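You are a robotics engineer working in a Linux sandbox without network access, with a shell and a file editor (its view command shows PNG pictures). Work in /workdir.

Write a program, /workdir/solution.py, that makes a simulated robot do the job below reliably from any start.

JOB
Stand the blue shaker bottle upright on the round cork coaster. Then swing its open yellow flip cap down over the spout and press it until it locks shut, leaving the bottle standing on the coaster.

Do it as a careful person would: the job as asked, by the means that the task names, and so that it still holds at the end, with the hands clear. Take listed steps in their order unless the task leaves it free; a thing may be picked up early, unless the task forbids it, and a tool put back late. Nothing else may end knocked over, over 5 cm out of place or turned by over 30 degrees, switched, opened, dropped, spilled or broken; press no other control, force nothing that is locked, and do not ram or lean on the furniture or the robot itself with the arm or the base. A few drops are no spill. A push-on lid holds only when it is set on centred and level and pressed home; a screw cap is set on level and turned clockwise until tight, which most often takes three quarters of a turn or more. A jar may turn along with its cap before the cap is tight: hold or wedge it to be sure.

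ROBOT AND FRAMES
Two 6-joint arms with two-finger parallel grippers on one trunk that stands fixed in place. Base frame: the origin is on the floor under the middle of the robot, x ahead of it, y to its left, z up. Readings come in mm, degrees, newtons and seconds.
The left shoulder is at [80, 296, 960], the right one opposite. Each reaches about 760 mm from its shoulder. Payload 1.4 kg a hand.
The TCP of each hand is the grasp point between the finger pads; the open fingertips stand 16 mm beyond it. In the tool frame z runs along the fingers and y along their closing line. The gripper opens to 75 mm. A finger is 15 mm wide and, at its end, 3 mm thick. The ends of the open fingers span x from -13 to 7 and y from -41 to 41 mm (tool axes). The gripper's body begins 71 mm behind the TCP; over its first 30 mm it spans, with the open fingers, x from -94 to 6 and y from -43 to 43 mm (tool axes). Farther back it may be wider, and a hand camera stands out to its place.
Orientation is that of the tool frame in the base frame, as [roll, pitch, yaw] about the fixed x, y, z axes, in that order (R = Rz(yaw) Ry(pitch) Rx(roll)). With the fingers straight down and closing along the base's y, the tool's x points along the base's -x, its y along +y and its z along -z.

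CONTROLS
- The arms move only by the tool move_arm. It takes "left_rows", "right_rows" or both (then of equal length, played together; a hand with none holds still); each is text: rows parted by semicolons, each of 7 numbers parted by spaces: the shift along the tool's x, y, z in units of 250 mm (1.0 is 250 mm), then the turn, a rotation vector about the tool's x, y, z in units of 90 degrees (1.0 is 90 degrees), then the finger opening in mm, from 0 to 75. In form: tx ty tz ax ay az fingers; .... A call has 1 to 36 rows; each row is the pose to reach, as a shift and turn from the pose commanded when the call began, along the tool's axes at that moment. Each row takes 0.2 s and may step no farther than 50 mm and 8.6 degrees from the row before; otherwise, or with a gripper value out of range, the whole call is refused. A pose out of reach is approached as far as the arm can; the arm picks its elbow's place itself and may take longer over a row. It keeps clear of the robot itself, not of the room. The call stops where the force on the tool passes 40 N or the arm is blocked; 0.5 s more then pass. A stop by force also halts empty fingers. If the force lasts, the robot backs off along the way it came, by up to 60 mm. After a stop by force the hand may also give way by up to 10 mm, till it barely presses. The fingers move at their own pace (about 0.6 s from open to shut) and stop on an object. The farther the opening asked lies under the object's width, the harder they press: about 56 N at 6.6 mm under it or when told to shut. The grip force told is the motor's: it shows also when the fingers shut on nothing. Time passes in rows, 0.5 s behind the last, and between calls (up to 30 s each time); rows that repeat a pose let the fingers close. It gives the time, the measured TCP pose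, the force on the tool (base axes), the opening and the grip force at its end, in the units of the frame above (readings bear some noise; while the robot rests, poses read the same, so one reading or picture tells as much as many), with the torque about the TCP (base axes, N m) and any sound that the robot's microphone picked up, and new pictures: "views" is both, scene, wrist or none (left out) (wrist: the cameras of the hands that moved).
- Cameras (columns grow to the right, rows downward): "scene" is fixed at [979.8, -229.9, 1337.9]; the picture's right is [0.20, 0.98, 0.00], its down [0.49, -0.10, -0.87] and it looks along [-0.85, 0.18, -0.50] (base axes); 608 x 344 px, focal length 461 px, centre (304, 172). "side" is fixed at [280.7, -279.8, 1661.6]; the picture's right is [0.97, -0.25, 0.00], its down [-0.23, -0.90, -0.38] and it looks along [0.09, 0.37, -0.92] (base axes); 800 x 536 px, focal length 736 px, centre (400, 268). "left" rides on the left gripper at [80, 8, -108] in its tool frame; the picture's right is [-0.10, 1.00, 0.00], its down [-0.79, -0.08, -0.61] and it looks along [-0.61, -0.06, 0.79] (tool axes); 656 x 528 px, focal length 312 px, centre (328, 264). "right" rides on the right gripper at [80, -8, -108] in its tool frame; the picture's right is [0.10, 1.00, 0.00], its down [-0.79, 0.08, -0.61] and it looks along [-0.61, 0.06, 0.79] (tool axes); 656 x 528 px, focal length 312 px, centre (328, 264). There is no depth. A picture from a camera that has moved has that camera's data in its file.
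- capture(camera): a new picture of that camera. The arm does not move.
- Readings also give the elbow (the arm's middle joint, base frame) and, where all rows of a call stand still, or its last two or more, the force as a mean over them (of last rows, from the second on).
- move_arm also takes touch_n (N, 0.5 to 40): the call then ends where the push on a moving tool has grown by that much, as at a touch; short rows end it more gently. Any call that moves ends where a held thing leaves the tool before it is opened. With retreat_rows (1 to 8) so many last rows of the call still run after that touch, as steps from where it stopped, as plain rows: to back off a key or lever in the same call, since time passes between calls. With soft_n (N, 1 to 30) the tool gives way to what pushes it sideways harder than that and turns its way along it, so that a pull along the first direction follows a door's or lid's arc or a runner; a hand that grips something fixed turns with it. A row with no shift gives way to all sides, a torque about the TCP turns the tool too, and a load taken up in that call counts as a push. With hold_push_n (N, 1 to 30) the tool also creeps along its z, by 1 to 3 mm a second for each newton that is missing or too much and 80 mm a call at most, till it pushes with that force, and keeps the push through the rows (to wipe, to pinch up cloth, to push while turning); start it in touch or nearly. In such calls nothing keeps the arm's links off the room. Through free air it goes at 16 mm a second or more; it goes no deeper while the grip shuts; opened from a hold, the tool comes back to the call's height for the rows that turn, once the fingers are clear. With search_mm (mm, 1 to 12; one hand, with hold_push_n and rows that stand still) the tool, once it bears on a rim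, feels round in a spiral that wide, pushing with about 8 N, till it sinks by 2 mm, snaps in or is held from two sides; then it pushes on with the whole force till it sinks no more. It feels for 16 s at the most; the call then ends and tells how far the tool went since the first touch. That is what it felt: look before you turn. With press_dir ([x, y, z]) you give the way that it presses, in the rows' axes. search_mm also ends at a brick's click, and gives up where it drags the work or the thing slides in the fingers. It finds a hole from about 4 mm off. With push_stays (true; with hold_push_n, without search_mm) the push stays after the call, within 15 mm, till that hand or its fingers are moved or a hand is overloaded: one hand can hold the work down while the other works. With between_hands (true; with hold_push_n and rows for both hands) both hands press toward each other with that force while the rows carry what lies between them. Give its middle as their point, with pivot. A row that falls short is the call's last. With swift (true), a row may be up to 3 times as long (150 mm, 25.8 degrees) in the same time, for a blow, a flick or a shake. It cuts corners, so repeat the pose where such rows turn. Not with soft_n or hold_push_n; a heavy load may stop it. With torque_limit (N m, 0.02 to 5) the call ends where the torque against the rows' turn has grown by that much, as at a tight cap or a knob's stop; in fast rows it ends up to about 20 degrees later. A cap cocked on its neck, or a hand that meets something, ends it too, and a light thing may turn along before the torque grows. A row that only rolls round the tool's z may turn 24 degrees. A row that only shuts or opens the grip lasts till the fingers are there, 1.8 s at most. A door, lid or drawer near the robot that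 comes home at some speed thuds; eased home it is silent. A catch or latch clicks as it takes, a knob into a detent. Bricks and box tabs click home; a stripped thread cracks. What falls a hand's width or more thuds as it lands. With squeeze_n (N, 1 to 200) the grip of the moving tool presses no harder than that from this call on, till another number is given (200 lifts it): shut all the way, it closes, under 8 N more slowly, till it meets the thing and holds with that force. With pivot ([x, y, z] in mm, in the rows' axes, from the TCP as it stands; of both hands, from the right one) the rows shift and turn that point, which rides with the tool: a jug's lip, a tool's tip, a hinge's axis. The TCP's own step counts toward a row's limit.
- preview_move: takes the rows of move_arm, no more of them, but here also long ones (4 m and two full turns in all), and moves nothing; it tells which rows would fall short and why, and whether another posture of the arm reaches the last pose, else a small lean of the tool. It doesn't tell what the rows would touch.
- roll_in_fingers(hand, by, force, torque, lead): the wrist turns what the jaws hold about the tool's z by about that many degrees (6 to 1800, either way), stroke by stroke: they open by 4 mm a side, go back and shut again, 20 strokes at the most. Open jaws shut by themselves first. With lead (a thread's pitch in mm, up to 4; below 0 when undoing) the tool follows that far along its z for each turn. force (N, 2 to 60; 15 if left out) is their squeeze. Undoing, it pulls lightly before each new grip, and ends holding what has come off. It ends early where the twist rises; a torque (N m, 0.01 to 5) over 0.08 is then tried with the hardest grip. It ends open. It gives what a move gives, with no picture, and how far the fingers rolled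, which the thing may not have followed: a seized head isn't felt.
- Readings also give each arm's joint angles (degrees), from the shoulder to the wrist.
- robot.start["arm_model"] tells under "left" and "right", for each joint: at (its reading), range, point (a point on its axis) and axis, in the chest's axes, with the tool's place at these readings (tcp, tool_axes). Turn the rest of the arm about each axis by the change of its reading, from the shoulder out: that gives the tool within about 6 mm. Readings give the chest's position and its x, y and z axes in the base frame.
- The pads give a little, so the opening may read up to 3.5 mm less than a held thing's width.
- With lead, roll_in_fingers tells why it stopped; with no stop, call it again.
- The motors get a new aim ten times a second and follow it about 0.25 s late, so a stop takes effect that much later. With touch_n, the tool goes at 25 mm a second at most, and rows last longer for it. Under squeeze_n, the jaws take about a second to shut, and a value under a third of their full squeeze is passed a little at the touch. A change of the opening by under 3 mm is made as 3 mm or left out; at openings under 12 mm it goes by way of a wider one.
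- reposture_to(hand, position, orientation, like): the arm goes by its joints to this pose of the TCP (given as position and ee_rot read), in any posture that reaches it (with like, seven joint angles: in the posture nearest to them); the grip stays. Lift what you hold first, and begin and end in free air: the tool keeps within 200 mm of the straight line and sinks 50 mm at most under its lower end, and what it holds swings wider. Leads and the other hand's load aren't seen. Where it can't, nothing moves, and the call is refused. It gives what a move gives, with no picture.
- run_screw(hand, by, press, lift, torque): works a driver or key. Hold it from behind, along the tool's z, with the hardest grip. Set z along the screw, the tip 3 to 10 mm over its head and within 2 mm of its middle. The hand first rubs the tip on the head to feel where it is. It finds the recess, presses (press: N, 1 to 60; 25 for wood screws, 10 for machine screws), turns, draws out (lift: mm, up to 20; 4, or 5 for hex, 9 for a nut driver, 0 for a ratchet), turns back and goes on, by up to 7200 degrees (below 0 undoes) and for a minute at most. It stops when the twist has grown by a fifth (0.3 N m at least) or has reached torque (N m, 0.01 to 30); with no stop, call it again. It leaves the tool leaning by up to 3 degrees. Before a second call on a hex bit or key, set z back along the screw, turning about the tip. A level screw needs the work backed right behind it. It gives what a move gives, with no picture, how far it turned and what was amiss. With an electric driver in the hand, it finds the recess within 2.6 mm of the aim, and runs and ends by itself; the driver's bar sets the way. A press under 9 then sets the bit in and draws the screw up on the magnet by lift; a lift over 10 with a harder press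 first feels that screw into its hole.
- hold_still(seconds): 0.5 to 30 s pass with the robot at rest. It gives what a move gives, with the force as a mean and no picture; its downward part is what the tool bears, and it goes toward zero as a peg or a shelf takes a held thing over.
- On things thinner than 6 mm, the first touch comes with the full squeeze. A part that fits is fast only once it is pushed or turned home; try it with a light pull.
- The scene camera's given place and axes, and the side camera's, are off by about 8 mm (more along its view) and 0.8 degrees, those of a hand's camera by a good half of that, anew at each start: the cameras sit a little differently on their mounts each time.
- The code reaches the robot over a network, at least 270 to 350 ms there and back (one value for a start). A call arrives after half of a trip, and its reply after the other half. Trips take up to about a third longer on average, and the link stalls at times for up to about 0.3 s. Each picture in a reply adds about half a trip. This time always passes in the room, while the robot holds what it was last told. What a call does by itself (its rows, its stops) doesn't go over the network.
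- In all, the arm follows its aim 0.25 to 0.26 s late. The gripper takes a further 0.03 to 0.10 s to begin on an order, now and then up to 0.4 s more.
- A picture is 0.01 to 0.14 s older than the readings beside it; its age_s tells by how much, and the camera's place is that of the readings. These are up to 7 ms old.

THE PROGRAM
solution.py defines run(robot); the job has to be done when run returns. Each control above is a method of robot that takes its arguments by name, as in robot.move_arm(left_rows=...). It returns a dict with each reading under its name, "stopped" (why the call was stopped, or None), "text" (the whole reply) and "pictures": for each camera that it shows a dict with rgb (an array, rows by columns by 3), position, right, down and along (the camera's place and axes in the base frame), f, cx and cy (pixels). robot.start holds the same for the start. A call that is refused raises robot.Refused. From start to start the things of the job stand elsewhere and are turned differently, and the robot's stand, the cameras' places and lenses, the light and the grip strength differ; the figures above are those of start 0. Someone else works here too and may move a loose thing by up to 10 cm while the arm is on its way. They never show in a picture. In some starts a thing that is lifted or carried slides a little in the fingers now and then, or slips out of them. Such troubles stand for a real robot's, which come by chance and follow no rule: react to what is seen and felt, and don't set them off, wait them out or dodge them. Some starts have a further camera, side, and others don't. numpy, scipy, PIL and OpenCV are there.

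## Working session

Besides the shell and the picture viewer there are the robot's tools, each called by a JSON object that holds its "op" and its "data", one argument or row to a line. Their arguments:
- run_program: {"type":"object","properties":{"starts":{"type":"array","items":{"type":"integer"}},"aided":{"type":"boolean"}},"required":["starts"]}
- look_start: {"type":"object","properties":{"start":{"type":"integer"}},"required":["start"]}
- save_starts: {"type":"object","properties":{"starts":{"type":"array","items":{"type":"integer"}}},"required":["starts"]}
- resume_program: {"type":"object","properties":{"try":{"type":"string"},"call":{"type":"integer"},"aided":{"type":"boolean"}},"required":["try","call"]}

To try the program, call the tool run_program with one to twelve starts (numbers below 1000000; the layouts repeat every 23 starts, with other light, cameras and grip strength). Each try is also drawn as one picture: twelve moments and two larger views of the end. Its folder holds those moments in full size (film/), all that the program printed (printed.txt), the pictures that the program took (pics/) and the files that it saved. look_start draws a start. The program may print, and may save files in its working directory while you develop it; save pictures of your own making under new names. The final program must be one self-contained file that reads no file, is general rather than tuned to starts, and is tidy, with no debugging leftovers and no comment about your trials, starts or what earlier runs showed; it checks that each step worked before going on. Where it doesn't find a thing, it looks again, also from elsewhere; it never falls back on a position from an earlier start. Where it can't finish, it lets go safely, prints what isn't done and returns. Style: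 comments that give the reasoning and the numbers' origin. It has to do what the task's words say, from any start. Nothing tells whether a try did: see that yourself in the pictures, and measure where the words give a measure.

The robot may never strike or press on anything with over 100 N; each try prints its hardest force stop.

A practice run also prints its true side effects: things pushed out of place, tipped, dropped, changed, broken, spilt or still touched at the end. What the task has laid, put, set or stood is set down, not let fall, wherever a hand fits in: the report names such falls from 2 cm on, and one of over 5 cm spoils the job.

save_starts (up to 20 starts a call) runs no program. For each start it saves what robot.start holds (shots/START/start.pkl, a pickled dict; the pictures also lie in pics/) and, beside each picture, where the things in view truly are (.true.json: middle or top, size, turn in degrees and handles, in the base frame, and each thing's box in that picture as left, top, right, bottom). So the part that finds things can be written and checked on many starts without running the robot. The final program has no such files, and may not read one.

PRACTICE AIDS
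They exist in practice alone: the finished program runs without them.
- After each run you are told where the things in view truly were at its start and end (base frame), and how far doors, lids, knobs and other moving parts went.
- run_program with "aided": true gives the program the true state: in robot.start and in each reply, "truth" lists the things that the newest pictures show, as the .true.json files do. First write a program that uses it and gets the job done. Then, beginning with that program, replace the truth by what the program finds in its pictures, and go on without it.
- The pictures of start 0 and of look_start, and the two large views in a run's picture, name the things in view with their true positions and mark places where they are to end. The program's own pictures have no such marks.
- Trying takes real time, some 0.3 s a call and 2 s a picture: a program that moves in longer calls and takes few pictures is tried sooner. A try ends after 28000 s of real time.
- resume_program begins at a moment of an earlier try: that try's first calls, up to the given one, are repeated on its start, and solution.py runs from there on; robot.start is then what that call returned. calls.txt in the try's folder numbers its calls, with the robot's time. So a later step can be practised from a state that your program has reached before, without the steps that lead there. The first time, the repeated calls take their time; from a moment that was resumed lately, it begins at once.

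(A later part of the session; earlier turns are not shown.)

View /workdir/runs/025_start20034/film.png

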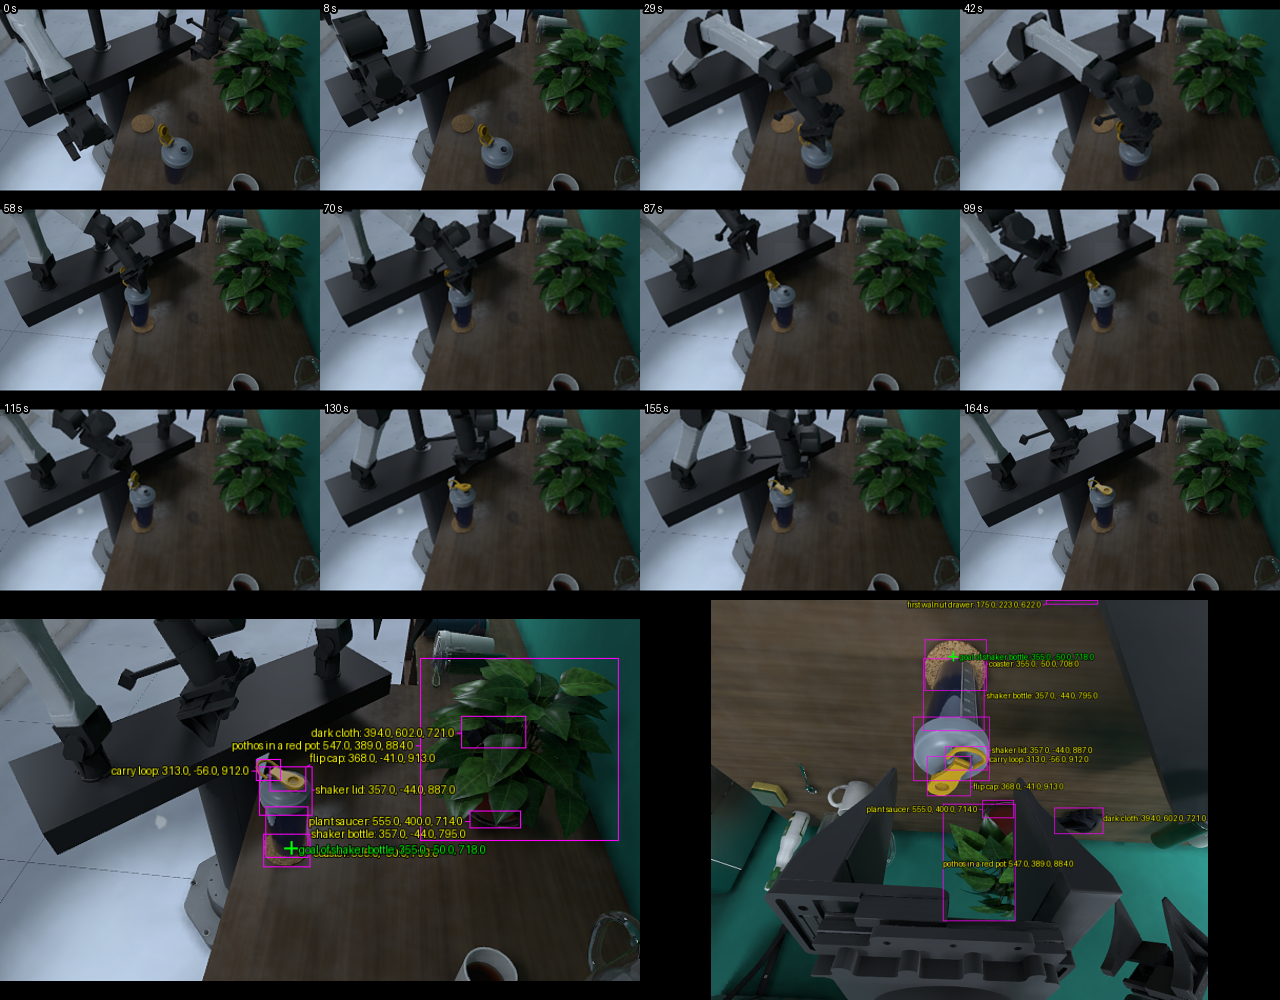

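```bash
cd /workdir && ls -la solution.py && wc -l solution.py && python -m py_compile solution.py && echo compiled && grep -nE "truth|open\(|pickle|imwrite|\.save\(" solution.py; ls runs | tail -25; for d in runs/02[345]_start*; do echo "$d: $(tail -1 $d/printed.txt)"; done
```

```text
-rw-r--r-- 1 agent agent 67009 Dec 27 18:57 solution.py
1362 solution.py
compiled
022_start21
022_start7
023_start20012
024_start20013
024_start20014
024_start20015
024_start20016
024_start20017
024_start20018
024_start20019
024_start20020
024_start20021
024_start20022
024_start20023
025_start20024
025_start20025
025_start20026
025_start20027
025_start20028
025_start20029
025_start20030
025_start20031
025_start20032
025_start20033
025_start20034
runs/023_start20012: Done: the bottle stands on the coaster and its cap is locked.
runs/024_start20013: Done: the bottle stands on the coaster and its cap is locked.
runs/024_start20014: Done: the bottle stands on the coaster and its cap is locked.
runs/024_start20015: Done: the bottle stands on the coaster and its cap is locked.
runs/024_start20016: Done: the bottle stands on the coaster and its cap is locked.
runs/024_start20017: Done: the bottle stands on the coaster and its cap is locked.
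runs/024_start20018: Done: the bottle stands on the coaster and its cap is locked.
runs/024_start20019: Done: the bottle stands on the coaster and its cap is locked.
runs/024_start20020: Done: the bottle stands on the coaster and its cap is locked.
runs/024_start20021: Done: the bottle stands on the coaster and its cap is locked.
runs/024_start20022: Done: the bottle stands on the coaster and its cap is locked.
runs/024_start20023: Done: the bottle stands on the coaster and its cap is locked.
runs/025_start20024: Done: the bottle stands on the coaster and its cap is locked.
runs/025_start20025: Done: the bottle stands on the coaster and its cap is locked.
runs/025_start20026: Done: the bottle stands on the coaster and its cap is locked.
runs/025_start20027: Done: the bottle stands on the coaster and its cap is locked.
runs/025_start20028: Done: the bottle stands on the coaster and its cap is locked.
runs/025_start20029: Done: the bottle stands on the coaster and its cap is locked.
runs/025_start20030: Done: the bottle stands on the coaster and its cap is locked.
runs/025_start20031: Done: the bottle stands on the coaster and its cap is locked.
runs/025_start20032: Done: the bottle stands on the coaster and its cap is locked.
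runs/025_start20033: Done: the bottle stands on the coaster and its cap is locked.
runs/025_start20034: Done: the bottle stands on the coaster and its cap is locked.
```

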